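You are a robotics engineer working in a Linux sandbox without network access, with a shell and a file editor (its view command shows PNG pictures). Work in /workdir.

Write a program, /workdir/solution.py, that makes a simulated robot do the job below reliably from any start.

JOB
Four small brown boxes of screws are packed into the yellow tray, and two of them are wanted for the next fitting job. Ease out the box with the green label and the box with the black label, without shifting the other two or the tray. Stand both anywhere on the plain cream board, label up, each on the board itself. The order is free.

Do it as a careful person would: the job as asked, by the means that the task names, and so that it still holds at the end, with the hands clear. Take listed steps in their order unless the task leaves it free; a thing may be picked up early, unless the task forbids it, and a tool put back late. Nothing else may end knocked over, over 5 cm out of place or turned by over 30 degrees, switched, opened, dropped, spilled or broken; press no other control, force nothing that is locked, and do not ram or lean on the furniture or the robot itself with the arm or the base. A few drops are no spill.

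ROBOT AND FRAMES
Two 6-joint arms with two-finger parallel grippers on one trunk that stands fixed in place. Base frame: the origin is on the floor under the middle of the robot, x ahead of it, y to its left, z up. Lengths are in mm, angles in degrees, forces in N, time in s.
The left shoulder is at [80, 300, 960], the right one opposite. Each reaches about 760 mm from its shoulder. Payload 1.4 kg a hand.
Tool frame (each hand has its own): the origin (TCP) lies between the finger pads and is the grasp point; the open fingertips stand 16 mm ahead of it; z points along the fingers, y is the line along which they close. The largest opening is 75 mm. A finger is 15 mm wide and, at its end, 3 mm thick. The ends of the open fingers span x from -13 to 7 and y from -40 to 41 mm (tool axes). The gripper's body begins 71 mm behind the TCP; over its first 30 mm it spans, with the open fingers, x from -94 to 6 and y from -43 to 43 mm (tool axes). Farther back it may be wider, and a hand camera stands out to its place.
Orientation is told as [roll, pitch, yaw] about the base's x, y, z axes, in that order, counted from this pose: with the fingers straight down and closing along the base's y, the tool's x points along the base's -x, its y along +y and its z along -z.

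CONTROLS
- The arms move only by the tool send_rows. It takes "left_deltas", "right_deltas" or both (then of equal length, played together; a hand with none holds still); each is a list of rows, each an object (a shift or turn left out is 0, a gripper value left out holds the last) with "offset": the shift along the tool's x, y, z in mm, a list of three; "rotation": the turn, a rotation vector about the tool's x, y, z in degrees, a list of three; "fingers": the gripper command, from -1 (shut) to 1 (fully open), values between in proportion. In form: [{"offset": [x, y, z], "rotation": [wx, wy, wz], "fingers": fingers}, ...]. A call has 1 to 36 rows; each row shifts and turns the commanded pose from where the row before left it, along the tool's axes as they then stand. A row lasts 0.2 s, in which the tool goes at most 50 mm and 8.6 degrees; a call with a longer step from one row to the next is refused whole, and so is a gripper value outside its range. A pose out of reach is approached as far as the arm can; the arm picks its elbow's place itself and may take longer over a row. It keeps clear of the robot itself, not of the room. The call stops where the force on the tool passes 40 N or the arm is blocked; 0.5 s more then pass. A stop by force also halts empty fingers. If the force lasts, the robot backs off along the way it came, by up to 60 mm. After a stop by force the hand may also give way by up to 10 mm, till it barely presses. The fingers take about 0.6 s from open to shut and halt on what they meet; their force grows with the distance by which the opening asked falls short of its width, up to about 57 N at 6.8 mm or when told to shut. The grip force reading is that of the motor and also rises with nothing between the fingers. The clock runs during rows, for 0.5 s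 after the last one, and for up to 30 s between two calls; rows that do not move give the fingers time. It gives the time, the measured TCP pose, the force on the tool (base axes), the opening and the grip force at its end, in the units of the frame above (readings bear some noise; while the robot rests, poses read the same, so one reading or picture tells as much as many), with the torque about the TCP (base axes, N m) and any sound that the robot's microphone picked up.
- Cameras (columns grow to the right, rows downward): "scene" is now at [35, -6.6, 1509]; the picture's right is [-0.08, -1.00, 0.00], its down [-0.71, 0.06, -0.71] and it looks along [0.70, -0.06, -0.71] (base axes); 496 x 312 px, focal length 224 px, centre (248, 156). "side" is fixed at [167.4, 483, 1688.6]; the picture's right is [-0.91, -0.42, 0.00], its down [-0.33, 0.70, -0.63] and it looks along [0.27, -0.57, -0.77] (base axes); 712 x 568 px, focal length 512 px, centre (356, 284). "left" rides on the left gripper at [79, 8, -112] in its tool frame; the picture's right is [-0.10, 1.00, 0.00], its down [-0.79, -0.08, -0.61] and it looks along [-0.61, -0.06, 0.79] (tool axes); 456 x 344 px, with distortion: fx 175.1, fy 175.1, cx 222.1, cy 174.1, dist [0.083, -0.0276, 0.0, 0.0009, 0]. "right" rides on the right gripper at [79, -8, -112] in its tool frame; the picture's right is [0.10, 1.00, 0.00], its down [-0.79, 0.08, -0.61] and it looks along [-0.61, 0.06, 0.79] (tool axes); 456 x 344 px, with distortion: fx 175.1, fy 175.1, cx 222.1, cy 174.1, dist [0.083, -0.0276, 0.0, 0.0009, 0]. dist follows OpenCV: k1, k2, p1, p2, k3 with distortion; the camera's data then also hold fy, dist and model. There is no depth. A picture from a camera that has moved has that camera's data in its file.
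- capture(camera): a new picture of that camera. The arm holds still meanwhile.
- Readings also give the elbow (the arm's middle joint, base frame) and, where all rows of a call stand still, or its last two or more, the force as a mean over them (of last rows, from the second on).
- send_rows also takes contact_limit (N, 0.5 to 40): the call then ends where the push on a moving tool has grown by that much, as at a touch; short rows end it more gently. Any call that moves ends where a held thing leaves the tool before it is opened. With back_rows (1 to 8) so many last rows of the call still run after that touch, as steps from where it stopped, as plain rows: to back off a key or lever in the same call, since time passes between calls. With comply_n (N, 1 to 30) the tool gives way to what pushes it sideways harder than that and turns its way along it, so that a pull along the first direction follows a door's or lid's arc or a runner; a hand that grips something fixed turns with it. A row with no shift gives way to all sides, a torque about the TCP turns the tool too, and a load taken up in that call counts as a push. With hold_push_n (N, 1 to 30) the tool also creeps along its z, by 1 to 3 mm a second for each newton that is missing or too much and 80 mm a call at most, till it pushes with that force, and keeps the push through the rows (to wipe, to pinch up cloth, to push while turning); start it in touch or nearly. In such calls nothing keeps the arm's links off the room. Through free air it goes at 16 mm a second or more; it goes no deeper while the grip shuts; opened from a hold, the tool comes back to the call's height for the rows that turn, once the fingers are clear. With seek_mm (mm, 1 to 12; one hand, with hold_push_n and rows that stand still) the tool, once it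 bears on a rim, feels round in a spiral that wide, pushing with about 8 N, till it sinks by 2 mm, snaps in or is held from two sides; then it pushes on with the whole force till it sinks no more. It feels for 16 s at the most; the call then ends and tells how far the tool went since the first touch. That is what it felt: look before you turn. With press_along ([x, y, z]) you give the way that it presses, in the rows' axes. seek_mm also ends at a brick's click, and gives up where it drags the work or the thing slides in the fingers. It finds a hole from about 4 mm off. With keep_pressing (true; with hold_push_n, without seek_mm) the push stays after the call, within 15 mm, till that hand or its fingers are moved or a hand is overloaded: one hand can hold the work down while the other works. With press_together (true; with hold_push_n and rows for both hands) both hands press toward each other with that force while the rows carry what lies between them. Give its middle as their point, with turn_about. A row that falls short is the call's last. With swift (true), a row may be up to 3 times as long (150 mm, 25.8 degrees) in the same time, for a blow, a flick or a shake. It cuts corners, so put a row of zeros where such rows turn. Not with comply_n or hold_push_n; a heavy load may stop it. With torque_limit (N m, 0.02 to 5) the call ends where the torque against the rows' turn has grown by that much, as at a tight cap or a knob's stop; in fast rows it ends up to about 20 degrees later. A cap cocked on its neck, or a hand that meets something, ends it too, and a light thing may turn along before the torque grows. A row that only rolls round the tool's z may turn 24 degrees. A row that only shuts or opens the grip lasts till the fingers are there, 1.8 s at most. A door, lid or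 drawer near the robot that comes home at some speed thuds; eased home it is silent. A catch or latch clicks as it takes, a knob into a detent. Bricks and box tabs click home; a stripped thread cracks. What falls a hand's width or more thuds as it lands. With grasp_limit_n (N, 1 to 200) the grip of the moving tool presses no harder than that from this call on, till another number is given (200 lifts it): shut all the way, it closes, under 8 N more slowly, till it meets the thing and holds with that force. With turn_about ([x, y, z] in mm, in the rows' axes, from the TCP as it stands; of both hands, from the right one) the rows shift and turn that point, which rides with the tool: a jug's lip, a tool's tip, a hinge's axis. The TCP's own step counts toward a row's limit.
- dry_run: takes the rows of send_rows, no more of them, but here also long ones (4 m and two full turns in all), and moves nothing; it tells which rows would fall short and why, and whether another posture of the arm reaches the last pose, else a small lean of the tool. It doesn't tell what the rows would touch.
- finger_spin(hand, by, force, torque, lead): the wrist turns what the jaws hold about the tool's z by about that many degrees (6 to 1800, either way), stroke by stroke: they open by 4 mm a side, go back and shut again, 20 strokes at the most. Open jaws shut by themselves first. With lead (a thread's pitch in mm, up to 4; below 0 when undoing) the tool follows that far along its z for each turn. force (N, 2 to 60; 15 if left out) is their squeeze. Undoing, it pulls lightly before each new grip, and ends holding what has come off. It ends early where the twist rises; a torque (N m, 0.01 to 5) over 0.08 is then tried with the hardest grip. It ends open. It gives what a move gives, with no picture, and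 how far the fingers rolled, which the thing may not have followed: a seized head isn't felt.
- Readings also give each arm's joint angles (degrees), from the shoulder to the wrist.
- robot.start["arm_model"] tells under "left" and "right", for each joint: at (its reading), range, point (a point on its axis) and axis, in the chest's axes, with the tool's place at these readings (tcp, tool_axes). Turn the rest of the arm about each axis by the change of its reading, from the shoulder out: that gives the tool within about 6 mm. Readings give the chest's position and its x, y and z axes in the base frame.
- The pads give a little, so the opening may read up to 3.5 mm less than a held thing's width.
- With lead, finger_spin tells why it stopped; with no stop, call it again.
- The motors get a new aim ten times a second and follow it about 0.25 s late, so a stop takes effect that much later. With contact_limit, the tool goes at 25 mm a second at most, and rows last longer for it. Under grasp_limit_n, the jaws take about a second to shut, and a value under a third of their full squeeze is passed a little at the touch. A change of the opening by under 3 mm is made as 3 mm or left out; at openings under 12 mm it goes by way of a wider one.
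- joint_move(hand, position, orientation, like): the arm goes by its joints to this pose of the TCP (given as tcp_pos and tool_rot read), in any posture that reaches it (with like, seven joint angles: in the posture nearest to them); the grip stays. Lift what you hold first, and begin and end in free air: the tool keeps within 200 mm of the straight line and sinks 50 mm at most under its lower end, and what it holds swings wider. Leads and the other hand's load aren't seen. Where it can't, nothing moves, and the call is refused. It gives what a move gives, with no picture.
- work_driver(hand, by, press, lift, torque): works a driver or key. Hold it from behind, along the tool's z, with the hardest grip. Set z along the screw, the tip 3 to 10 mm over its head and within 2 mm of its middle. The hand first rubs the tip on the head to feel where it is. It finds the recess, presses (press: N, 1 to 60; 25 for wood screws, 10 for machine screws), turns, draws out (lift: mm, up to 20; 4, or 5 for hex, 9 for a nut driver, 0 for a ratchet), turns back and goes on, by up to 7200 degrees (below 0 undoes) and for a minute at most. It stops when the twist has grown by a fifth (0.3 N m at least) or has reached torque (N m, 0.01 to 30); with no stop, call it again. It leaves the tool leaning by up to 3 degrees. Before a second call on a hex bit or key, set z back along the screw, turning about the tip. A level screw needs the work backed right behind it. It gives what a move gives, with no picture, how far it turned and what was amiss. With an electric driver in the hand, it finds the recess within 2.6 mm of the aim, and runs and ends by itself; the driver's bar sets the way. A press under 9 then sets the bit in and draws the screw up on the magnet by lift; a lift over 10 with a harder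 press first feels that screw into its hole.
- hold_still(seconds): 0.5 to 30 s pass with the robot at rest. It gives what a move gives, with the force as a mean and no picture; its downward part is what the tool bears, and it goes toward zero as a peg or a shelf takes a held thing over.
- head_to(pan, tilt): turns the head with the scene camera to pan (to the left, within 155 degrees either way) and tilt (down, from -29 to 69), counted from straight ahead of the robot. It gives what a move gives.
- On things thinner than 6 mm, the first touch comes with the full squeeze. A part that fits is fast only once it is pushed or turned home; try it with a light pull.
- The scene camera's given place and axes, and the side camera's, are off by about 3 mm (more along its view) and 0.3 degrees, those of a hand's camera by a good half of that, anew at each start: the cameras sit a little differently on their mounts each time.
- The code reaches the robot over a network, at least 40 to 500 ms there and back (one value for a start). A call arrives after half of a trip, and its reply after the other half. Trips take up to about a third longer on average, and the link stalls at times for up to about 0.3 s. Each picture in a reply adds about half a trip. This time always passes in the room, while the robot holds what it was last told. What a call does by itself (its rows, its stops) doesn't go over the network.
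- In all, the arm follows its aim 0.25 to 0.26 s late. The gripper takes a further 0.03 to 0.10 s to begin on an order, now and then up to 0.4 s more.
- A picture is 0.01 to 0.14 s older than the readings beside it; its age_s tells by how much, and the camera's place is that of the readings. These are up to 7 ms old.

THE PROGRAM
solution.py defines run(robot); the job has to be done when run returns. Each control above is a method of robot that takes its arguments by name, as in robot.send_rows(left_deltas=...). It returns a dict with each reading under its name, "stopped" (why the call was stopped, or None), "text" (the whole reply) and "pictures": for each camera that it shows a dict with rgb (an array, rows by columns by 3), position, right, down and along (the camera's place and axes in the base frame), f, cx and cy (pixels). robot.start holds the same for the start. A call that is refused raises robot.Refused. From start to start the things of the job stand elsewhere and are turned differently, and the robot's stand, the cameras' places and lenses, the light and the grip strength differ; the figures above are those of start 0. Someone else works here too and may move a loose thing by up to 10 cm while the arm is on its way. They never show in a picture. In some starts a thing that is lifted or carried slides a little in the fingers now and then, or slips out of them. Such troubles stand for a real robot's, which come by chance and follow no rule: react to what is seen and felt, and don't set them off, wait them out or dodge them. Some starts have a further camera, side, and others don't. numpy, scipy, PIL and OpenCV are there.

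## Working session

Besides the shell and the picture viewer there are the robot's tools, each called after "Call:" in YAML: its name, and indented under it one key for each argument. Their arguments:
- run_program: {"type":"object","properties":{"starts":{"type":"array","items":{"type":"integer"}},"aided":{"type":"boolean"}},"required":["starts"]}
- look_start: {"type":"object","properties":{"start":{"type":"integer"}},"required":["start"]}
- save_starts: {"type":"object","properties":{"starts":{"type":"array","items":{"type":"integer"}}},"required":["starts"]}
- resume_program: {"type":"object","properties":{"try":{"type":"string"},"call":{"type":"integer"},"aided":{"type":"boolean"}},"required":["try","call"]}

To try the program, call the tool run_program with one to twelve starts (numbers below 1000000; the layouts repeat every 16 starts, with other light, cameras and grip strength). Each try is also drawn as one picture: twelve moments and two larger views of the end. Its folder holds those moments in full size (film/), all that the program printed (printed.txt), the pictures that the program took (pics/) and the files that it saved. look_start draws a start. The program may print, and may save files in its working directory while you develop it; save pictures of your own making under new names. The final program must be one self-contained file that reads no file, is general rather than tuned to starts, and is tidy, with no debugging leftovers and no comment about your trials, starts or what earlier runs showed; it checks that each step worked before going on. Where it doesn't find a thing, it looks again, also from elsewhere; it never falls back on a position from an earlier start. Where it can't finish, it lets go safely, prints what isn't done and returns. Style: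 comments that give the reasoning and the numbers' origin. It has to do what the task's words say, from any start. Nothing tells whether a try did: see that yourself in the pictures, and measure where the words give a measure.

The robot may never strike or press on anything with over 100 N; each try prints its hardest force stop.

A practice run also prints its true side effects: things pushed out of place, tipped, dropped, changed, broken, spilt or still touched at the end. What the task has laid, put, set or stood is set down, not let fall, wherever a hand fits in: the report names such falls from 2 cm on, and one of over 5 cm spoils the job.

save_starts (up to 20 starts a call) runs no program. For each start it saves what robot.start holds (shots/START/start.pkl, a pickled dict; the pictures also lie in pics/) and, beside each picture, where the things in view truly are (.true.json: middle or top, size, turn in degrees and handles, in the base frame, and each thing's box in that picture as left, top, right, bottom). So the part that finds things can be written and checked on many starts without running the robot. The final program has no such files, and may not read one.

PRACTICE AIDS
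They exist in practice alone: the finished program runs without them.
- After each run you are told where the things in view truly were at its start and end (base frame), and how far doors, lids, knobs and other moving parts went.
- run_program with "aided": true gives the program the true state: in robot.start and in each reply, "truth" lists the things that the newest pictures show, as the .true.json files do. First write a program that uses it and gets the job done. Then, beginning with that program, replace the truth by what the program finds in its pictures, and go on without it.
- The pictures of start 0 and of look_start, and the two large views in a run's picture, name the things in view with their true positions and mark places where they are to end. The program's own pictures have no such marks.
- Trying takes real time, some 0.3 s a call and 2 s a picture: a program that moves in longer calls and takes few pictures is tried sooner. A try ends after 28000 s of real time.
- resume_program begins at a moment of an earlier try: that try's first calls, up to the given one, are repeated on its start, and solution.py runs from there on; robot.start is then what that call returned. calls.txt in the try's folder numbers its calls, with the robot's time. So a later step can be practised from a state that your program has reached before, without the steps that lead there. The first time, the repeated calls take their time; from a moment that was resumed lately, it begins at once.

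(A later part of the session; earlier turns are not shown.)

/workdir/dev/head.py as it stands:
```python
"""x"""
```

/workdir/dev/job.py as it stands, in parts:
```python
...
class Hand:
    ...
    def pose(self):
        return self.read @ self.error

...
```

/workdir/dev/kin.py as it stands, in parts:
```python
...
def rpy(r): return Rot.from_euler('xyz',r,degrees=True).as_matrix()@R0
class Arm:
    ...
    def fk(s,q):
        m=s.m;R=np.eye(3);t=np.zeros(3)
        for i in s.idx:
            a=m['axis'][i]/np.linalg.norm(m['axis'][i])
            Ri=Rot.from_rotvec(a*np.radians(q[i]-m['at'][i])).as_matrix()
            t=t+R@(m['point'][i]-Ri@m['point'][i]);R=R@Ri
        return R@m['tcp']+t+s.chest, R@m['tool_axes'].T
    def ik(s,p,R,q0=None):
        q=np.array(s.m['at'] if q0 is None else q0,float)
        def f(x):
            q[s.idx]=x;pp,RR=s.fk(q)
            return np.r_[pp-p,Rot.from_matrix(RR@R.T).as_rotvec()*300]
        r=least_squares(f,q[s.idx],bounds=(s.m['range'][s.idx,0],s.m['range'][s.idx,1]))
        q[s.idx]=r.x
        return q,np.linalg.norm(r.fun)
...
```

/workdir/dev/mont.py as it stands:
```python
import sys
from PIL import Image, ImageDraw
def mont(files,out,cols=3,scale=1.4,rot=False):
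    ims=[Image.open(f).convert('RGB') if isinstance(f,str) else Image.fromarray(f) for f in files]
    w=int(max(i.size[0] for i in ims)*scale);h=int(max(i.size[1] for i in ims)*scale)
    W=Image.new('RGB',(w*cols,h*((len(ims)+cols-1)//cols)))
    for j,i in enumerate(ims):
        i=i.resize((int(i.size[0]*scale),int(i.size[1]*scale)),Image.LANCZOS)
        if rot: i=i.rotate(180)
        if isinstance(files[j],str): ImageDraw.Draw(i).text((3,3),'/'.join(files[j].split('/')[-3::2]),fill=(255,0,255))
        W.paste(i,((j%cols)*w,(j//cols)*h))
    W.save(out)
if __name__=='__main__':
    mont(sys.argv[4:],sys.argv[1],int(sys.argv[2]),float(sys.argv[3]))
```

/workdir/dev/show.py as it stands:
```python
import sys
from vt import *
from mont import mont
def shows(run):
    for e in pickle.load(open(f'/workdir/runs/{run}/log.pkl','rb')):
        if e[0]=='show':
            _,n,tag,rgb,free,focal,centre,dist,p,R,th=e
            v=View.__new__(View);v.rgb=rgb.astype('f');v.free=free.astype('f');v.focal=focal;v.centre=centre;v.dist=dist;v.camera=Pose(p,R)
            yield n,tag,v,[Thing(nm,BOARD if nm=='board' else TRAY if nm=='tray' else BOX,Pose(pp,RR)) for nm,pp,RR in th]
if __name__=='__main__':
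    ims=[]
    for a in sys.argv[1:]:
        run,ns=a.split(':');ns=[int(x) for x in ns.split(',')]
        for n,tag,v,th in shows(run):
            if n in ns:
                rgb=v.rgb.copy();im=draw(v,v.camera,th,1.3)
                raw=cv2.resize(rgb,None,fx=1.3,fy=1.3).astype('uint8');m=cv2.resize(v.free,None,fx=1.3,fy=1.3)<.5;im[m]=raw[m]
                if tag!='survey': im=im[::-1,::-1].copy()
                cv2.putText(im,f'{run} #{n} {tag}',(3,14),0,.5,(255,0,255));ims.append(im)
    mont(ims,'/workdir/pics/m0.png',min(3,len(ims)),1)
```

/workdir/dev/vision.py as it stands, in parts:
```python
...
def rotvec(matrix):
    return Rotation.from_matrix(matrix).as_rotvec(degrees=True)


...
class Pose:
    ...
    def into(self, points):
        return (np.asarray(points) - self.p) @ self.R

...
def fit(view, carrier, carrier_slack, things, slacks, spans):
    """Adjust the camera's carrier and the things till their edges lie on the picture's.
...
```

```bash
cd /workdir/dev; cat > stiff.py <<'E'
from kin import *
import sys
np.set_printoptions(precision=1,suppress=True,linewidth=170)
log=pickle.load(open(f'../runs/{sys.argv[1]}/log.pkl','rb'))
st=log[0][3];A=Arm(st['arm_model']['right'],st['chest position'])
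p=np.array(st['right_tcp_pos']);R=rpy(st['right_tool_rot']);n=0
for e in log[1:]:
    if e[0]!='call': continue
    n+=1
    _,name,kw,r=e
    if name=='send_rows' and 'right_deltas' in kw:
        for row in kw['right_deltas']:
            p=p+R@np.array(row.get('offset',[0,0,0]));R=R@Rot.from_rotvec(row.get('rotation',[0,0,0]),degrees=True).as_matrix()
        q=np.array(r['right_joint angles']);qc,err=A.ik(p,R,q)
        pp,_=A.fk(q)
        tau=np.array([(A.fk(q+np.eye(7)[i]*.01)[0][2]-pp[2])/np.radians(.01)/1000 for i in range(7)])
        if n<60: print(n,'lead',p-r['right_tcp_pos'],'dq',(qc-q)[A.idx],'lever',(tau[A.idx]*1000).round(),round(err,1),r['right_finger_gap'])
E
python3 stiff.py 003_start0; python3 show.py 003_start0:8,10,13,21,24,28
```

```text
2 lead [ 1.5 -1.2  5.3] dq [-0.1 -0.5 -0.8 -0.  -0.3 -0.1] lever [   0. -233. -260.  -14.    1.   -0.] 0.0 0.0
5 lead [ 2.9  1.1 -0.1] dq [ 0.3  0.9 -1.2  0.4  0.5 -0.3] lever [   0. -390. -314.  -69.    6.    0.] 0.0 0.0
7 lead [ 1.4 -1.5  4.1] dq [-0.  -0.4  0.1 -0.5  0.3 -0.5] lever [   0. -454. -389. -138.   12.    0.] 0.0 67.9
9 lead [ 0.7 -0.9  5.3] dq [-0.1 -0.5 -0.1 -0.3  0.3 -0.1] lever [   0. -456. -395. -144.   14.   -0.] 0.0 67.9
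11 lead [ 0.4 -2.1  0. ] dq [-0.1 -0.1  0.2 -0.3  0.4  0.2] lever [   0. -457. -396. -147.   14.   -0.] 0.0 67.9
13 lead [-0.4 -0.9 -5.6] dq [-0.1  0.5  0.3 -0.2  0.1  0.2] lever [   0. -456. -395. -147.   14.   -0.] 0.0 67.9
15 lead [-0.3 -0.6 -4.7] dq [ 0.   0.6 -0.   0.1  0.1  0. ] lever [   0. -456. -392. -145.   13.   -0.] 0.0 67.9
17 lead [ 0.7 -1.1 -6.8] dq [-0.1  0.7  0.4 -0.6  0.2 -0.1] lever [   0. -456. -389. -144.   13.   -0.] 0.0 67.9
19 lead [ 0.2 -1.3 -7.1] dq [-0.1  0.7  0.4 -0.5  0.2 -0.1] lever [   0. -456. -389. -145.   13.   -0.] 0.0 46.3
21 lead [ 6.6  0.3 18.9] dq [-0.1 -1.  -1.3 -0.9  0.2  0. ] lever [   0. -450. -383. -131.   14.   -1.] 0.0 46.1
23 lead [ 4.8  3.4 10.1] dq [ 0.1  0.  -1.2 -0.8  1.1  0. ] lever [   0. -542. -356. -107.   53.   -0.] 0.0 46.1
25 lead [ 4.1  3.4 16. ] dq [-0.  -1.5  0.6 -2.3  0.3  0.2] lever [   0. -549. -363. -113.   49.    1.] 0.0 46.1
27 lead [4.1 3.9 7.3] dq [-0.1 -0.9  1.  -2.7 -0.2  0. ] lever [   0. -548. -371. -120.   48.    2.] 0.0 46.1
29 lead [0.4 0.3 5.1] dq [-0.1 -0.9  0.8 -0.9 -0.2  0.1] lever [   0. -553. -376. -125.   47.    3.] 0.0 75.0
31 lead [-0.1 -0.2  6. ] dq [ 0.1 -0.6  0.  -0.2  0.5 -0.2] lever [   0. -540. -368. -121.   49.    3.] 0.0 75.0
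32 lead [-3.4 -2.6  4.1] dq [ 0.2 -1.   0.7  0.3  0.4  0.3] lever [   0. -500. -357. -112.   55.    3.] 0.0 75.0
33 lead [ 0.1 -3.9  0.3] dq [-0.7  0.7 -0.6  0.1 -0.4 -0.5] lever [   0. -237. -269.  -25.   -4.    1.] 0.0 0.0
35 lead [ 2.9  0.3 -1.4] dq [ 0.2  0.6 -0.3 -0.4  0.3 -0.5] lever [   0. -386. -319.  -75.   -3.    2.] 0.0 0.0
37 lead [ 1.4 -1.2  2.7] dq [-0.  -0.3  0.4 -0.8  0.2 -0.3] lever [   0. -451. -395. -145.    2.   -1.] 0.0 67.9
39 lead [ 1.6 -2.4  6.7] dq [-0.2 -0.7 -0.1 -0.4  0.4 -0.2] lever [   0. -451. -395. -145.    4.   -1.] 0.0 67.9
41 lead [ 1.1 -1.5  7.6] dq [-0.1 -0.6 -0.4 -0.2  0.4 -0.1] lever [   0. -451. -397. -146.    5.   -1.] 0.0 67.9
43 lead [ 0.1 -1.7 -1.3] dq [-0.1  0.1  0.3 -0.5  0.3 -0.1] lever [   0. -451. -397. -149.    5.   -1.] 0.0 67.9
45 lead [ 0.7 -1.8 -6.2] dq [-0.2  0.7  0.2 -0.3 -0.2 -0.2] lever [   0. -451. -396. -148.    5.   -1.] 0.0 67.9
47 lead [ 0.8 -2.8 -6.9] dq [-0.5  0.9  0.1 -0.4 -0.3 -0.3] lever [   0. -451. -394. -146.    4.   -1.] 0.0 67.9
49 lead [ 1.5 -1.8 -2.9] dq [-0.4  0.7 -0.4  0.1 -0.5 -0.2] lever [   0. -451. -391. -144.    3.   -1.] 0.0 67.9
51 lead [-0.2 -1.4 -7.1] dq [-0.3  0.7  0.5 -0.6 -0.5 -0.3] lever [   0. -454. -389. -144.    2.   -1.] 0.0 67.9
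53 lead [-1.5 -2.  -8.1] dq [-0.2  0.6  0.8 -0.7 -0.1 -0.1] lever [   0. -454. -389. -144.    1.   -0.] 0.0 67.9
55 lead [-1.5 -2.2 -8. ] dq [-0.2  0.6  0.7 -0.7 -0.  -0.1] lever [   0. -453. -388. -144.    0.   -0.] 0.0 57.7
57 lead [18.2 -1.6 29.7] dq [-0.3 -1.2 -1.8 -3.6 -0.  -0. ] lever [   0. -434. -370. -118.    1.   -0.] 0.0 57.7
59 lead [  8.6 100.4  -4.4] dq [  4.5   2.1  -0.8 -12.9 -12.4   5.6] lever [   0. -444. -321.  -69.   77.  -14.] 0.0 56.8
```

View /workdir/pics/m0.png

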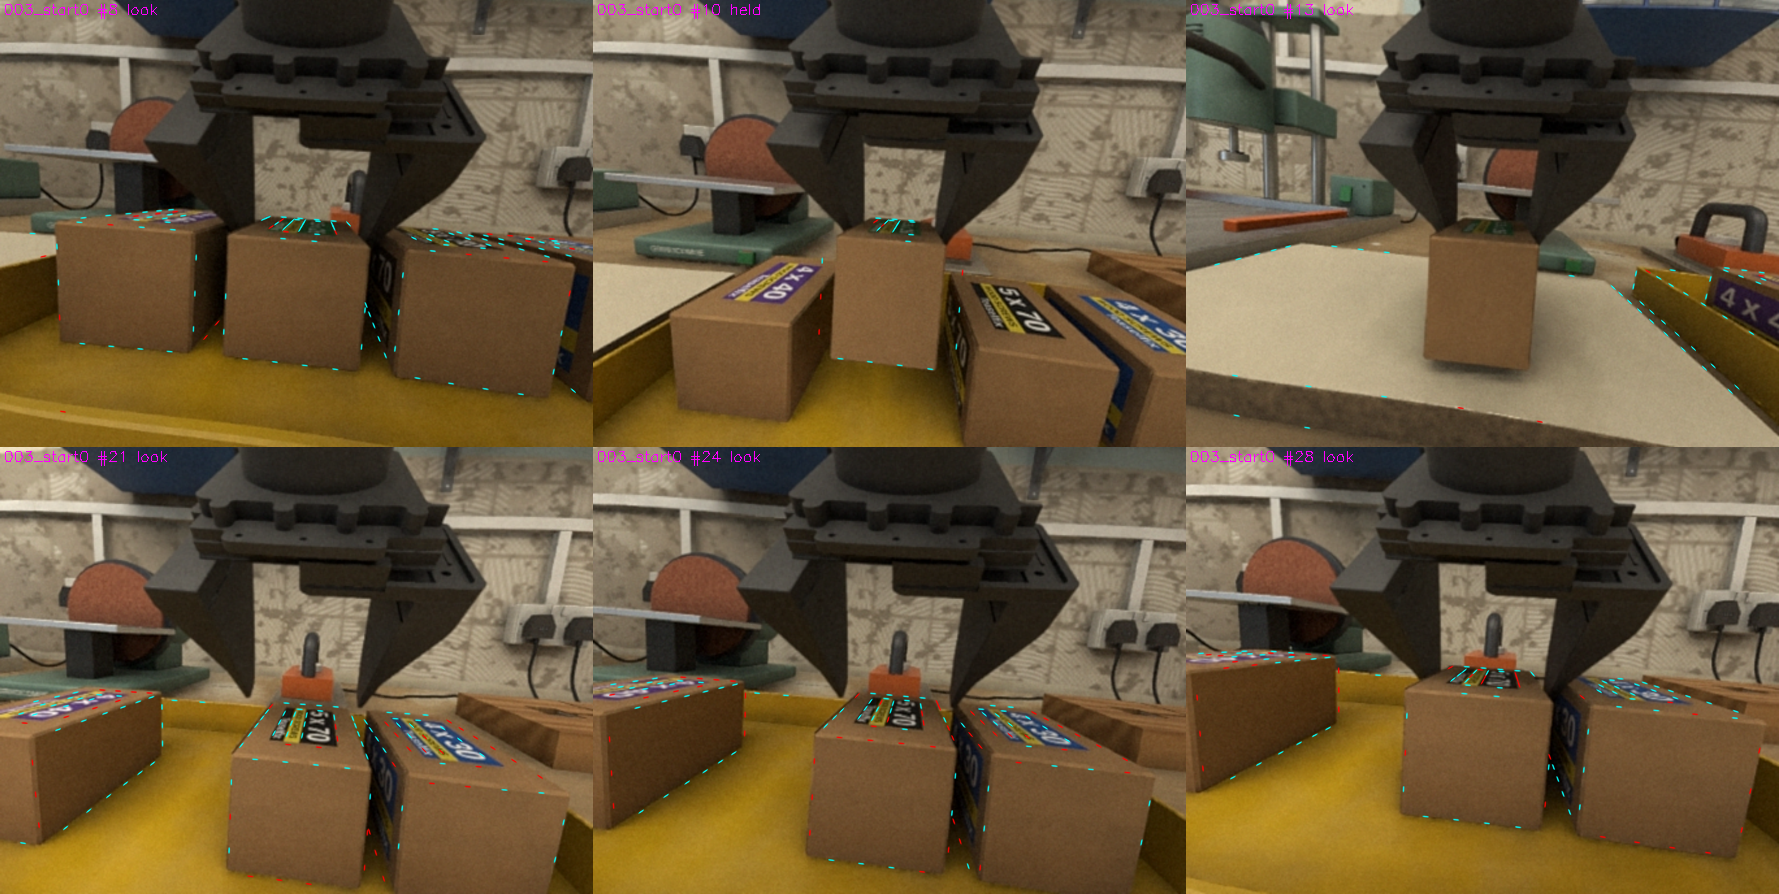

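```bash
cd /workdir/dev; cat > t4.py <<'E'
from show import *
S={n:(tag,v,th) for n,tag,v,th in shows('003_start0')}
def rel(th,cam):
    d={t.name:t for t in th};b=d['black'].pose
    return ' '.join(f"{n}{b.into(d[n].pose.p)[:2]}{d[n].pose.yaw-b.yaw:.1f}" for n in ('purple','blue','tray'))+f" cam {b.into(cam.p)} {rotvec(b.R.T@cam.R)}"
for n in (19,20,21,22,24,26,28):
    tag,v,th=S[n];print(n,rel(th,v.camera))
    if n>19:
        cam=v.camera
        for k in range(3):
            cam,th,q=fit(v,cam,[8,8,8,3,3,3],th,[[4,4,0,0,0,3]]*len(th),[8,6,4,3,2,2]);v.camera=cam
        print('    ',rel(th,cam),[round(float(a),2) for a,b in q])
E
python3 t4.py; python3 show.py 003_start0:20
```

```text
19 purple[ -1.4 148.8]1.8 blue[  0.8 -73.4]0.9 tray[ 1.8 33.9]1.5 cam [-495.3  282.   571.5] [-102.3  106.5  -38.7]
20 purple[  1.2 150.9]0.8 blue[ -0.5 -73.4]-0.6 tray[ 0.5 40.5]-0.3 cam [-182.2    3.8  183.1] [87.1 90.2 56.8]
     purple[  1.6 151.6]1.1 blue[ -0.8 -73.3]-0.7 tray[ 0.3 41.4]-0.4 cam [-183.     2.7  182.3] [87.  90.  57.3] [1.0, 0.78, 0.82, 0.87, 0.85, 0.0]
21 purple[  2.6 152.3]0.1 blue[ -2.8 -67.8]3.2 tray[-0.9 42.8]0.4 cam [-132.8   -6.1   80.1] [70.1 79.8 66.3]
     purple[  3.5 153.4]0.5 blue[ -4.5 -67.1]3.8 tray[-3.2 43.3]0.3 cam [-133.4   -7.    80.9] [70.5 80.  66.4] [0.0, 1.0, 0.76, 0.53, 0.84, 0.0]
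22 purple[  1.9 152.6]-0.1 blue[ -3.  -67.6]3.9 tray[-2.6 43. ]1.1 cam [-132.7   -8.1   81.7] [69.8 80.  65.5]
     purple[  3.3 153.3]1.0 blue[ -3.2 -67.3]4.1 tray[-2.9 43.2]0.4 cam [-132.4   -8.7   81.6] [69.8 79.9 65.7] [0.0, 1.0, 0.74, 0.6, 0.86, 0.0]
24 purple[  3.1 151.9]0.8 blue[ -3.9 -67.3]3.7 tray[-3.  42.8]0.3 cam [-133.3   -7.1   68.4] [68.8 78.4 65.3]
     purple[  2.  151.5]1.1 blue[ -4.7 -66.9]4.0 tray[-2.  42.8]0.8 cam [-133.7   -7.7   67.4] [68.5 78.2 65.5] [0.0, 1.0, 0.81, 0.56, 0.93, 0.0]
26 purple[  2.1 150. ]0.9 blue[  0.8 -73.7]-0.8 tray[-2.1 40.3]0.2 cam [-133.6   -6.    61.9] [69.1 79.2 64.9]
     purple[  1.8 149.8]1.0 blue[  1.2 -74.4]-1.4 tray[-1.3 39.9]-2.2 cam [-133.3   -6.3   61.8] [69.  79.1 64.9] [0.0, 0.5, 0.81, 0.84, 0.92, 0.0]
28 purple[  1.3 148.8]1.2 blue[  0.6 -73.7]-0.9 tray[-4.1 39.9]1.5 cam [-131.2   -7.9   49.6] [69.6 79.  65.1]
     purple[  1.3 148.7]1.2 blue[  0.7 -73.7]-1.0 tray[-5.6 39.7]2.4 cam [-130.7   -8.4   49.7] [69.6 79.  65. ] [0.0, 1.0, 0.69, 0.95, 0.94, 0.0]
```

```bash
cd /workdir; ls; ls dev runs; cat dev/build.sh; cat dev/vision.py
```

```text
__pycache__
dev
pics
runs
shots
solution.py
start0
dev:
base0.py
build.sh
col.py
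devtail.py
fing.py
fit0.py
fit1.py
head.py
job.py
kin.py
mont.py
show.py
stiff.py
t1.py
t2.py
t3.py
t4.py
vision.py
vt.py

runs:
002_start0
002_start1
003_start0
#!/bin/bash
cd /workdir/dev
if [ "$1" = final ]; then cat head.py vision.py job.py | grep -v '# DEV$' > ../solution.py
else cat head.py vision.py job.py devtail.py $2 > ../solution.py; fi
python3 -m py_compile ../solution.py
import copy
import itertools

import cv2
import numpy as np
from scipy.ndimage import gaussian_filter1d
from scipy.optimize import least_squares
from scipy.spatial.transform import Rotation

# ---------------------------------------------------------------------------
# The things of the job (mm; colours as sRGB under the workshop's light)
# ---------------------------------------------------------------------------
WANTED = ("green", "black")
BOX = np.array([85.0, 60.0, 55.0])       # length, width, height
BOARD = np.array([170.0, 340.0, 18.0])
TRAY = np.array([200.0, 340.0, 35.0])
TRAY_WALL = 3.0                          # thickness of the tray's floor and walls
LABEL = (27.5, 17.0)                     # half sides of the label, centred on the lid
STRIPE = (1.7, 9.8)                      # its yellow stripe, across from the middle
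LABEL_RGB = {"green": (35, 112, 55), "black": (34, 32, 28),
             "purple": (88, 56, 108), "blue": (38, 76, 132)}
CARD_RGB, STRIPE_RGB, PRINT_RGB = (146, 108, 68), (190, 168, 58), (215, 208, 195)
BOARD_RGB, BENCH_RGB, TRAY_RGB = (200, 180, 146), (126, 100, 68), (135, 100, 24)

UP = np.array([0.0, 0.0, 1.0])


def turn(rotvec):
    """Rotation matrix of a rotation vector in degrees."""
    return Rotation.from_rotvec(rotvec, degrees=True).as_matrix()


def rotvec(matrix):
    return Rotation.from_matrix(matrix).as_rotvec(degrees=True)


def wrap(angle, period=360.0):
    return (angle + period / 2) % period - period / 2


class Pose:
    """A place and three axes (the columns of R) in the base frame."""

    def __init__(self, p, R):
        self.p, self.R = np.array(p, float), np.array(R, float)

    def __matmul__(self, other):
        return Pose(self.out(other.p), self.R @ other.R)

    def inverse(self):
        return Pose(-self.R.T @ self.p, self.R.T)

    def out(self, local):
        return np.asarray(local) @ self.R.T + self.p

    def into(self, points):
        return (np.asarray(points) - self.p) @ self.R

    def shifted(self, by):
        return Pose(self.p + by, self.R)

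    def nudged(self, step):
        """Shifted by step[:3] and turned about its own origin by step[3:] (base axes)."""
        return Pose(self.p + step[:3], turn(step[3:]) @ self.R)

    @property
    def yaw(self):
        """Heading of the y axis, which is level for a box and for the jaws alike."""
        return np.degrees(np.arctan2(-self.R[0, 1], self.R[1, 1]))


def level(p, yaw):
    return Pose(p, turn(UP * yaw))


class Thing:
    """A block of known size, with the straight edges that a picture shows of it."""

    def __init__(self, name, size, pose):
        self.name, self.half, self.pose = name, size / 2, pose
        # The cartons' edges are rounded, and show half a millimetre inside the block.
        half = self.half - (0.5 if name in LABEL_RGB else 0.0)
        corners = np.array(list(itertools.product((-1, 1), repeat=3))) * half
        edges = [(a, b) for a, b in itertools.combinations(corners, 2) if (a != b).sum() == 1]
        self.solids = [(np.zeros(3), half)]
        if name in LABEL_RGB:
            (u, v), z = LABEL, self.half[2]
            edges += [((-u, y, z), (u, y, z)) for y in (-v, v) + STRIPE]
            edges += [((x, -v, z), (x, v, z)) for x in (-u, u)]
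        elif name == "tray":
            self.solids = []
            for axis, sign in itertools.product((0, 1), (-1, 1)):
                middle, wall = np.zeros(3), half.copy()
                middle[axis], wall[axis] = sign * (half[axis] - TRAY_WALL / 2), TRAY_WALL / 2
                self.solids.append((middle, wall))
        # Each edge is cut in pieces of about 14 mm, the corners left out.
        self.pieces = []
        for a, b in np.array(edges):
            count = int(np.clip(np.linalg.norm(b - a) / 14, 1, 10))
            cuts = a + np.linspace(0.06, 0.94, count + 1)[:, None] * (b - a)
            self.pieces += list(zip(cuts[:-1], cuts[1:]))
        self.pieces = np.array(self.pieces)

    @property
    def top(self):
        return self.pose.p[2] + self.half[2]

    @property
    def foot(self):
        return self.pose.p[2] - self.half[2]

    def at(self, pose):
        other = copy.copy(self)
        other.pose = pose
        return other

    def outline(self):
        """The four corners as seen from above."""
        signs = np.array([(1, 1, 0), (-1, 1, 0), (-1, -1, 0), (1, -1, 0)])
        return self.pose.out(signs * self.half)

    def inset(self, points):
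        """How far each point lies inside the outline (below 0: outside)."""
        return (self.half[:2] - np.abs(self.pose.into(points)[..., :2])).min(-1)

    def hides(self, eye, points):
        """Whether this thing stands between the eye and each point (slab test)."""
        start = self.pose.into(eye)
        ray = self.pose.into(points) - start
        ray[np.abs(ray) < 1e-9] = 1e-9
        hidden = np.zeros(len(points), bool)
        for middle, half in self.solids:
            # 0.6 mm smaller, so that an edge is not hidden by its own faces.
            a, b = (middle - half + 0.6 - start) / ray, (middle + half - 0.6 - start) / ray
            enter, leave = np.minimum(a, b).max(1), np.maximum(a, b).min(1)
            hidden |= (enter < leave) & (enter < 1) & (leave > 0)
        return hidden


def clearance(one, other):
    """The gap between two things as seen from above (below 0: they overlap)."""
    gaps = []
    for a, b in ((one, other), (other, one)):
        corners = a.pose.into(b.outline())[:, :2]
        gaps += [*(corners.min(0) - a.half[:2]), *(-corners.max(0) - a.half[:2])]
    return max(gaps)


# ---------------------------------------------------------------------------
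# Seeing
# ---------------------------------------------------------------------------
class View:
    """One picture with its camera."""

    def __init__(self, picture):
        self.rgb = np.asarray(picture["rgb"], np.float32)
        self.camera = Pose(picture["position"],
                           np.transpose([picture[k] for k in ("right", "down", "along")]))
        self.focal = np.array([picture["f"], picture.get("fy", picture["f"])])
        self.centre = np.array([picture["cx"], picture["cy"]]) - 0.5  # to array indices
        self.dist = picture.get("dist", np.zeros(5))
        self.free = np.ones(self.rgb.shape[:2], np.float32)  # 0 where the hand is in the way

    def pixels(self, points, camera=None):
        local = (camera or self.camera).into(points)
        depth = np.maximum(local[..., 2], 1e-3)
        # Far outside the picture the lens formula would fold back into it.
        x, y = (np.clip(local[..., i] / depth, -1.8, 1.8) for i in (0, 1))
        k1, k2, p1, p2, k3 = self.dist
        r2 = x * x + y * y
        near = np.minimum(r2, 3.0)
        radial = 1 + near * (k1 + near * (k2 + near * k3))
        bent = np.stack([x * radial + 2 * p1 * x * y + p2 * (r2 + 2 * x * x),
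                         y * radial + 2 * p2 * x * y + p1 * (r2 + 2 * y * y)], -1)
        return np.where(local[..., 2:] > 1, bent * self.focal + self.centre, -1e3)

    def read(self, image, pixels):
        flat = pixels.reshape(len(pixels), -1, 2).astype(np.float32)
        values = cv2.remap(image, flat, None, cv2.INTER_LINEAR, borderValue=0)
        return values.reshape(pixels.shape[:-1] + image.shape[2:])


def mask_hand(view, tool, gap):
    """Blank out the fingers and the gripper's body in a hand camera's picture."""
    h, rows, columns = gap / 2, *view.free.shape
    finger = np.array([(9, h - 1, 20), (9, h + 4, 20), (-13, h - 1, 16), (9, h + 27, -45),
                       (9, h + 27, -72), (9, h - 1, -72), (-62, h - 1, -60)])
    body = np.array([(9, -70, -58), (9, 70, -58), (-94, -70, -58), (-94, 70, -58)])
    shapes = [view.pixels(tool.out(part)) for part in (finger, finger * (1, -1, 1), body)]
    shapes[2] = np.vstack([shapes[2], (0, rows), (columns, rows)])
    for shape in shapes:
        cv2.fillConvexPoly(view.free, cv2.convexHull(shape.round().astype(np.int32)), 0)


def tone(rgb):
    """Brightness and two colour differences, on a log scale.

    There exposure and colour cast are mere offsets, which a correlation ignores.
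    """
    r, g, b = np.moveaxis(np.log(rgb + 20), -1, 0)
    return np.stack([(r + g + b) / 6, r - g, 0.7 * (g - b)], -1).astype(np.float32)


def yellowness(rgb):
    """1 on the tray (green over blue about 3 to 1), 0 on wood and card (1.5) and on orange."""
    r, g, b = np.moveaxis(rgb + 10, -1, 0)
    return (np.clip((g / b - 1.8) / 0.6, 0, 1) * (r < 1.8 * g))[..., None].astype(np.float32)


def paint(half, cell, patches):
    """A pattern as seen from above (rows along x), from patches of (x0, x1, y0, y1, rgb)."""
    shape = [2 * int(h / cell) + 1 for h in half]
    x, y = np.meshgrid(*[(np.arange(5 * n) - (5 * n - 1) / 2) * cell / 5 for n in shape],
                       indexing="ij")
    image = np.zeros(x.shape + (3,), np.float32)
    for x0, x1, y0, y1, rgb in patches:
        image[(x >= x0) & (x <= x1) & (y >= y0) & (y <= y1)] = rgb
    image = cv2.GaussianBlur(image, (0, 0), 3.5, sigmaY=6)  # as soft as the pictures will be
    return cv2.resize(image, shape[::-1], interpolation=cv2.INTER_AREA)


def lid_pattern(colour, cell):
    (u, v), ink = LABEL, np.array(LABEL_RGB[colour])
    lettered = 0.6 * ink + 0.4 * np.array(PRINT_RGB)
    return paint((37, 26), cell, [(-99, 99, -99, 99, CARD_RGB), (-u, u, -v, v, ink),
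                                  (-u, u, *STRIPE, STRIPE_RGB), (-24, 24, -13, -2, lettered),
                                  (-24, 5, 11, 16, lettered)])


def slab_pattern(size, rgb, cell, hole=None):
    """A plain rectangle with 25 mm of bench all round it."""
    x, y = size[:2] / 2
    patches = [(-999, 999, -999, 999, BENCH_RGB), (-x, x, -y, y, rgb)]
    if hole is not None:
        patches.append((-hole[0], hole[0], -hole[1], hole[1], CARD_RGB))
    return paint((x + 25, y + 25), cell, patches)


def search(view, patterns, feature, cell, middle, radius, yaws):
    """Slide patterns over the level plane through `middle`, at each of the yaws.

    Gives the matches as (correlation, name, pose), the best first, and of several
    at one place only the best.
    """
    patterns = {name: feature(pattern) for name, pattern in patterns.items()}
    rows, columns = next(iter(patterns.values())).shape[:2]
    count = int(radius / cell) + max(rows, columns) // 2
    steps = np.arange(-count, count + 1) * cell
    grid = np.stack([*np.meshgrid(steps, steps, indexing="ij"), np.zeros((len(steps),) * 2)], -1)
    cell_px = cell * view.focal[0] / np.linalg.norm(middle - view.camera.p)
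    image = cv2.GaussianBlur(view.rgb, (0, 0), max(0.3, 0.3 * cell_px))
    inner = np.s_[rows // 2:-(rows // 2), columns // 2:-(columns // 2)]
    matches = []
    for yaw in yaws:
        points = level(middle, yaw).out(grid)
        pixels = view.pixels(points)
        flat, seen = view.read(image, pixels), view.read(view.free, pixels) > 0.99
        if not seen.any():
            return []
        flat[~seen] = flat[seen].mean(0)
        flat = feature(cv2.GaussianBlur(flat, (3, 7), 0.5, sigmaY=1.1))
        enough = cv2.blur(seen.astype(np.float32), (columns, rows))[inner] > 0.75
        for name, pattern in patterns.items():
            # A correlation counts only where the contrast is a third of the pattern's or more.
            contrast = cv2.matchTemplate(flat, pattern, cv2.TM_CCOEFF) / (
                pattern.var((0, 1)).sum() * rows * columns)
            score = cv2.matchTemplate(flat, pattern, cv2.TM_CCOEFF_NORMED)
            score *= enough & (contrast > 0.33)
            peaks = (score > 0.4) & (score == cv2.dilate(score, np.ones((9, 9), np.uint8)))
            matches += [(float(s), name, level(p, yaw))
                        for s, p in zip(score[peaks], points[inner][peaks])]
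    kept = []
    for match in sorted(matches, key=lambda m: -m[0]):
        if all(np.linalg.norm(match[2].p - k[2].p) > min(rows, columns) * cell for k in kept):
            kept.append(match)
    return kept


def edge_marks(view, camera, things, span):
    """Look across each visible piece of edge, `span` pixels either way, for the real edge.

    Gives, for each thing: the pieces' middles in its own frame, the pixels where
    the edge was found, the directions across it, and a weight (0: none found).
    """
    image = np.sqrt(view.rgb)  # evens out the contrast of bright and shaded edges
    across = np.arange(-span - 1.5, span + 1.6, 0.5)
    marks = []
    for thing in things:
        a, b = thing.pieces[:, :1], thing.pieces[:, 1:]
        local = a + np.linspace(0.1, 0.9, 5)[:, None] * (b - a)
        points = thing.pose.out(local)
        pixels = view.pixels(points, camera)
        along = pixels[:, -1] - pixels[:, 0]
        length = np.linalg.norm(along, axis=1) + 1e-9
        normal = along[:, ::-1] * (1, -1) / length[:, None]
        probes = pixels[:, :, None] + across[:, None] * normal[:, None, None]
        good = (length > 1.5) & (view.read(view.free, probes).min((1, 2)) > 0.99)
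        for other in things:
            good &= ~other.hides(camera.p, points.reshape(-1, 3)).reshape(-1, 5).any(1)
        profile = view.read(image, probes).mean(1)
        slope = np.linalg.norm(gaussian_filter1d(profile, 1.2, axis=1, order=1), axis=2) * 2
        peak = (slope >= np.roll(slope, 1, 1)) & (slope > np.roll(slope, -1, 1))
        # A clear edge near the expected place beats a stronger one farther off.
        merit = peak * (np.abs(across) <= span) * np.minimum(slope, 1.0)
        merit = merit * np.exp(-0.5 * (across / (0.6 * span)) ** 2)
        row, at = np.arange(len(merit)), np.clip(merit.argmax(1), 1, len(across) - 2)
        before, top, after = slope[row, at - 1], slope[row, at], slope[row, at + 1]
        bend = np.minimum(before - 2 * top + after, -1e-6)
        offset = across[at] + 0.5 * np.clip(0.5 * (before - after) / bend, -1, 1)
        # The grain alone makes slopes of up to about 0.15.
        weight = np.clip((top - 0.15) / 0.5, 0, 1) * (merit.max(1) > 0)
        found = pixels[:, 2] + offset[:, None] * normal
        marks.append((local[good, 2], found[good], normal[good], weight[good]))
    return marks


def fit(view, carrier, carrier_slack, things, slacks, spans):
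    """Adjust the camera's carrier and the things till their edges lie on the picture's.

    A slack is the expected error of a pose, as six numbers (mm along and degrees about
    the base axes); 0 holds that number fixed. Gives the carrier's pose, the things, and
    for each thing the share of its visible edge pieces that matched and their count.
    """
    mount = carrier.inverse() @ view.camera
    slack = np.array([carrier_slack, *slacks], float)
    loose = np.argwhere(slack > 0)
    steps = np.zeros_like(slack)

    def placed():
        return (carrier.nudged(steps[0]) @ mount,
                [t.at(t.pose.nudged(step)) for t, step in zip(things, steps[1:])])

    def misses(marks):
        camera, moved = placed()
        return [((view.pixels(t.pose.out(local), camera) - found) * normal).sum(1)
                for t, (local, found, normal, _) in zip(moved, marks)]

    for span in spans:
        marks = edge_marks(view, *placed(), span)
        trust = np.concatenate([m[3] for m in marks])
        miss = np.concatenate(misses(marks))
        jacobian = np.zeros((len(miss), len(loose)))
        for column, (i, j) in enumerate(loose):
            steps[i, j] += 0.01
            jacobian[:, column] = (np.concatenate(misses(marks)) - miss) / 0.01
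            steps[i, j] -= 0.01
        prior, change = 1 / slack[slack > 0] ** 2, np.zeros(len(loose))
        scale = 0.25 * span
        for _ in range(6):  # reweighting lets wrongly matched pieces drop out
            weight = trust / (scale ** 2 + (miss + jacobian @ change) ** 2)
            change = -np.linalg.solve((jacobian.T * weight) @ jacobian + np.diag(prior),
                                      jacobian.T @ (weight * miss) + prior * steps[slack > 0])
        steps[slack > 0] += change
    marks = edge_marks(view, *placed(), 3)
    hits = [(np.abs(miss) < 1.0) & (m[3] > 0.1) for miss, m in zip(misses(marks), marks)]
    return carrier.nudged(steps[0]), placed()[1], [(h.mean() if len(h) else 0.0, len(h)) for h in hits]
```

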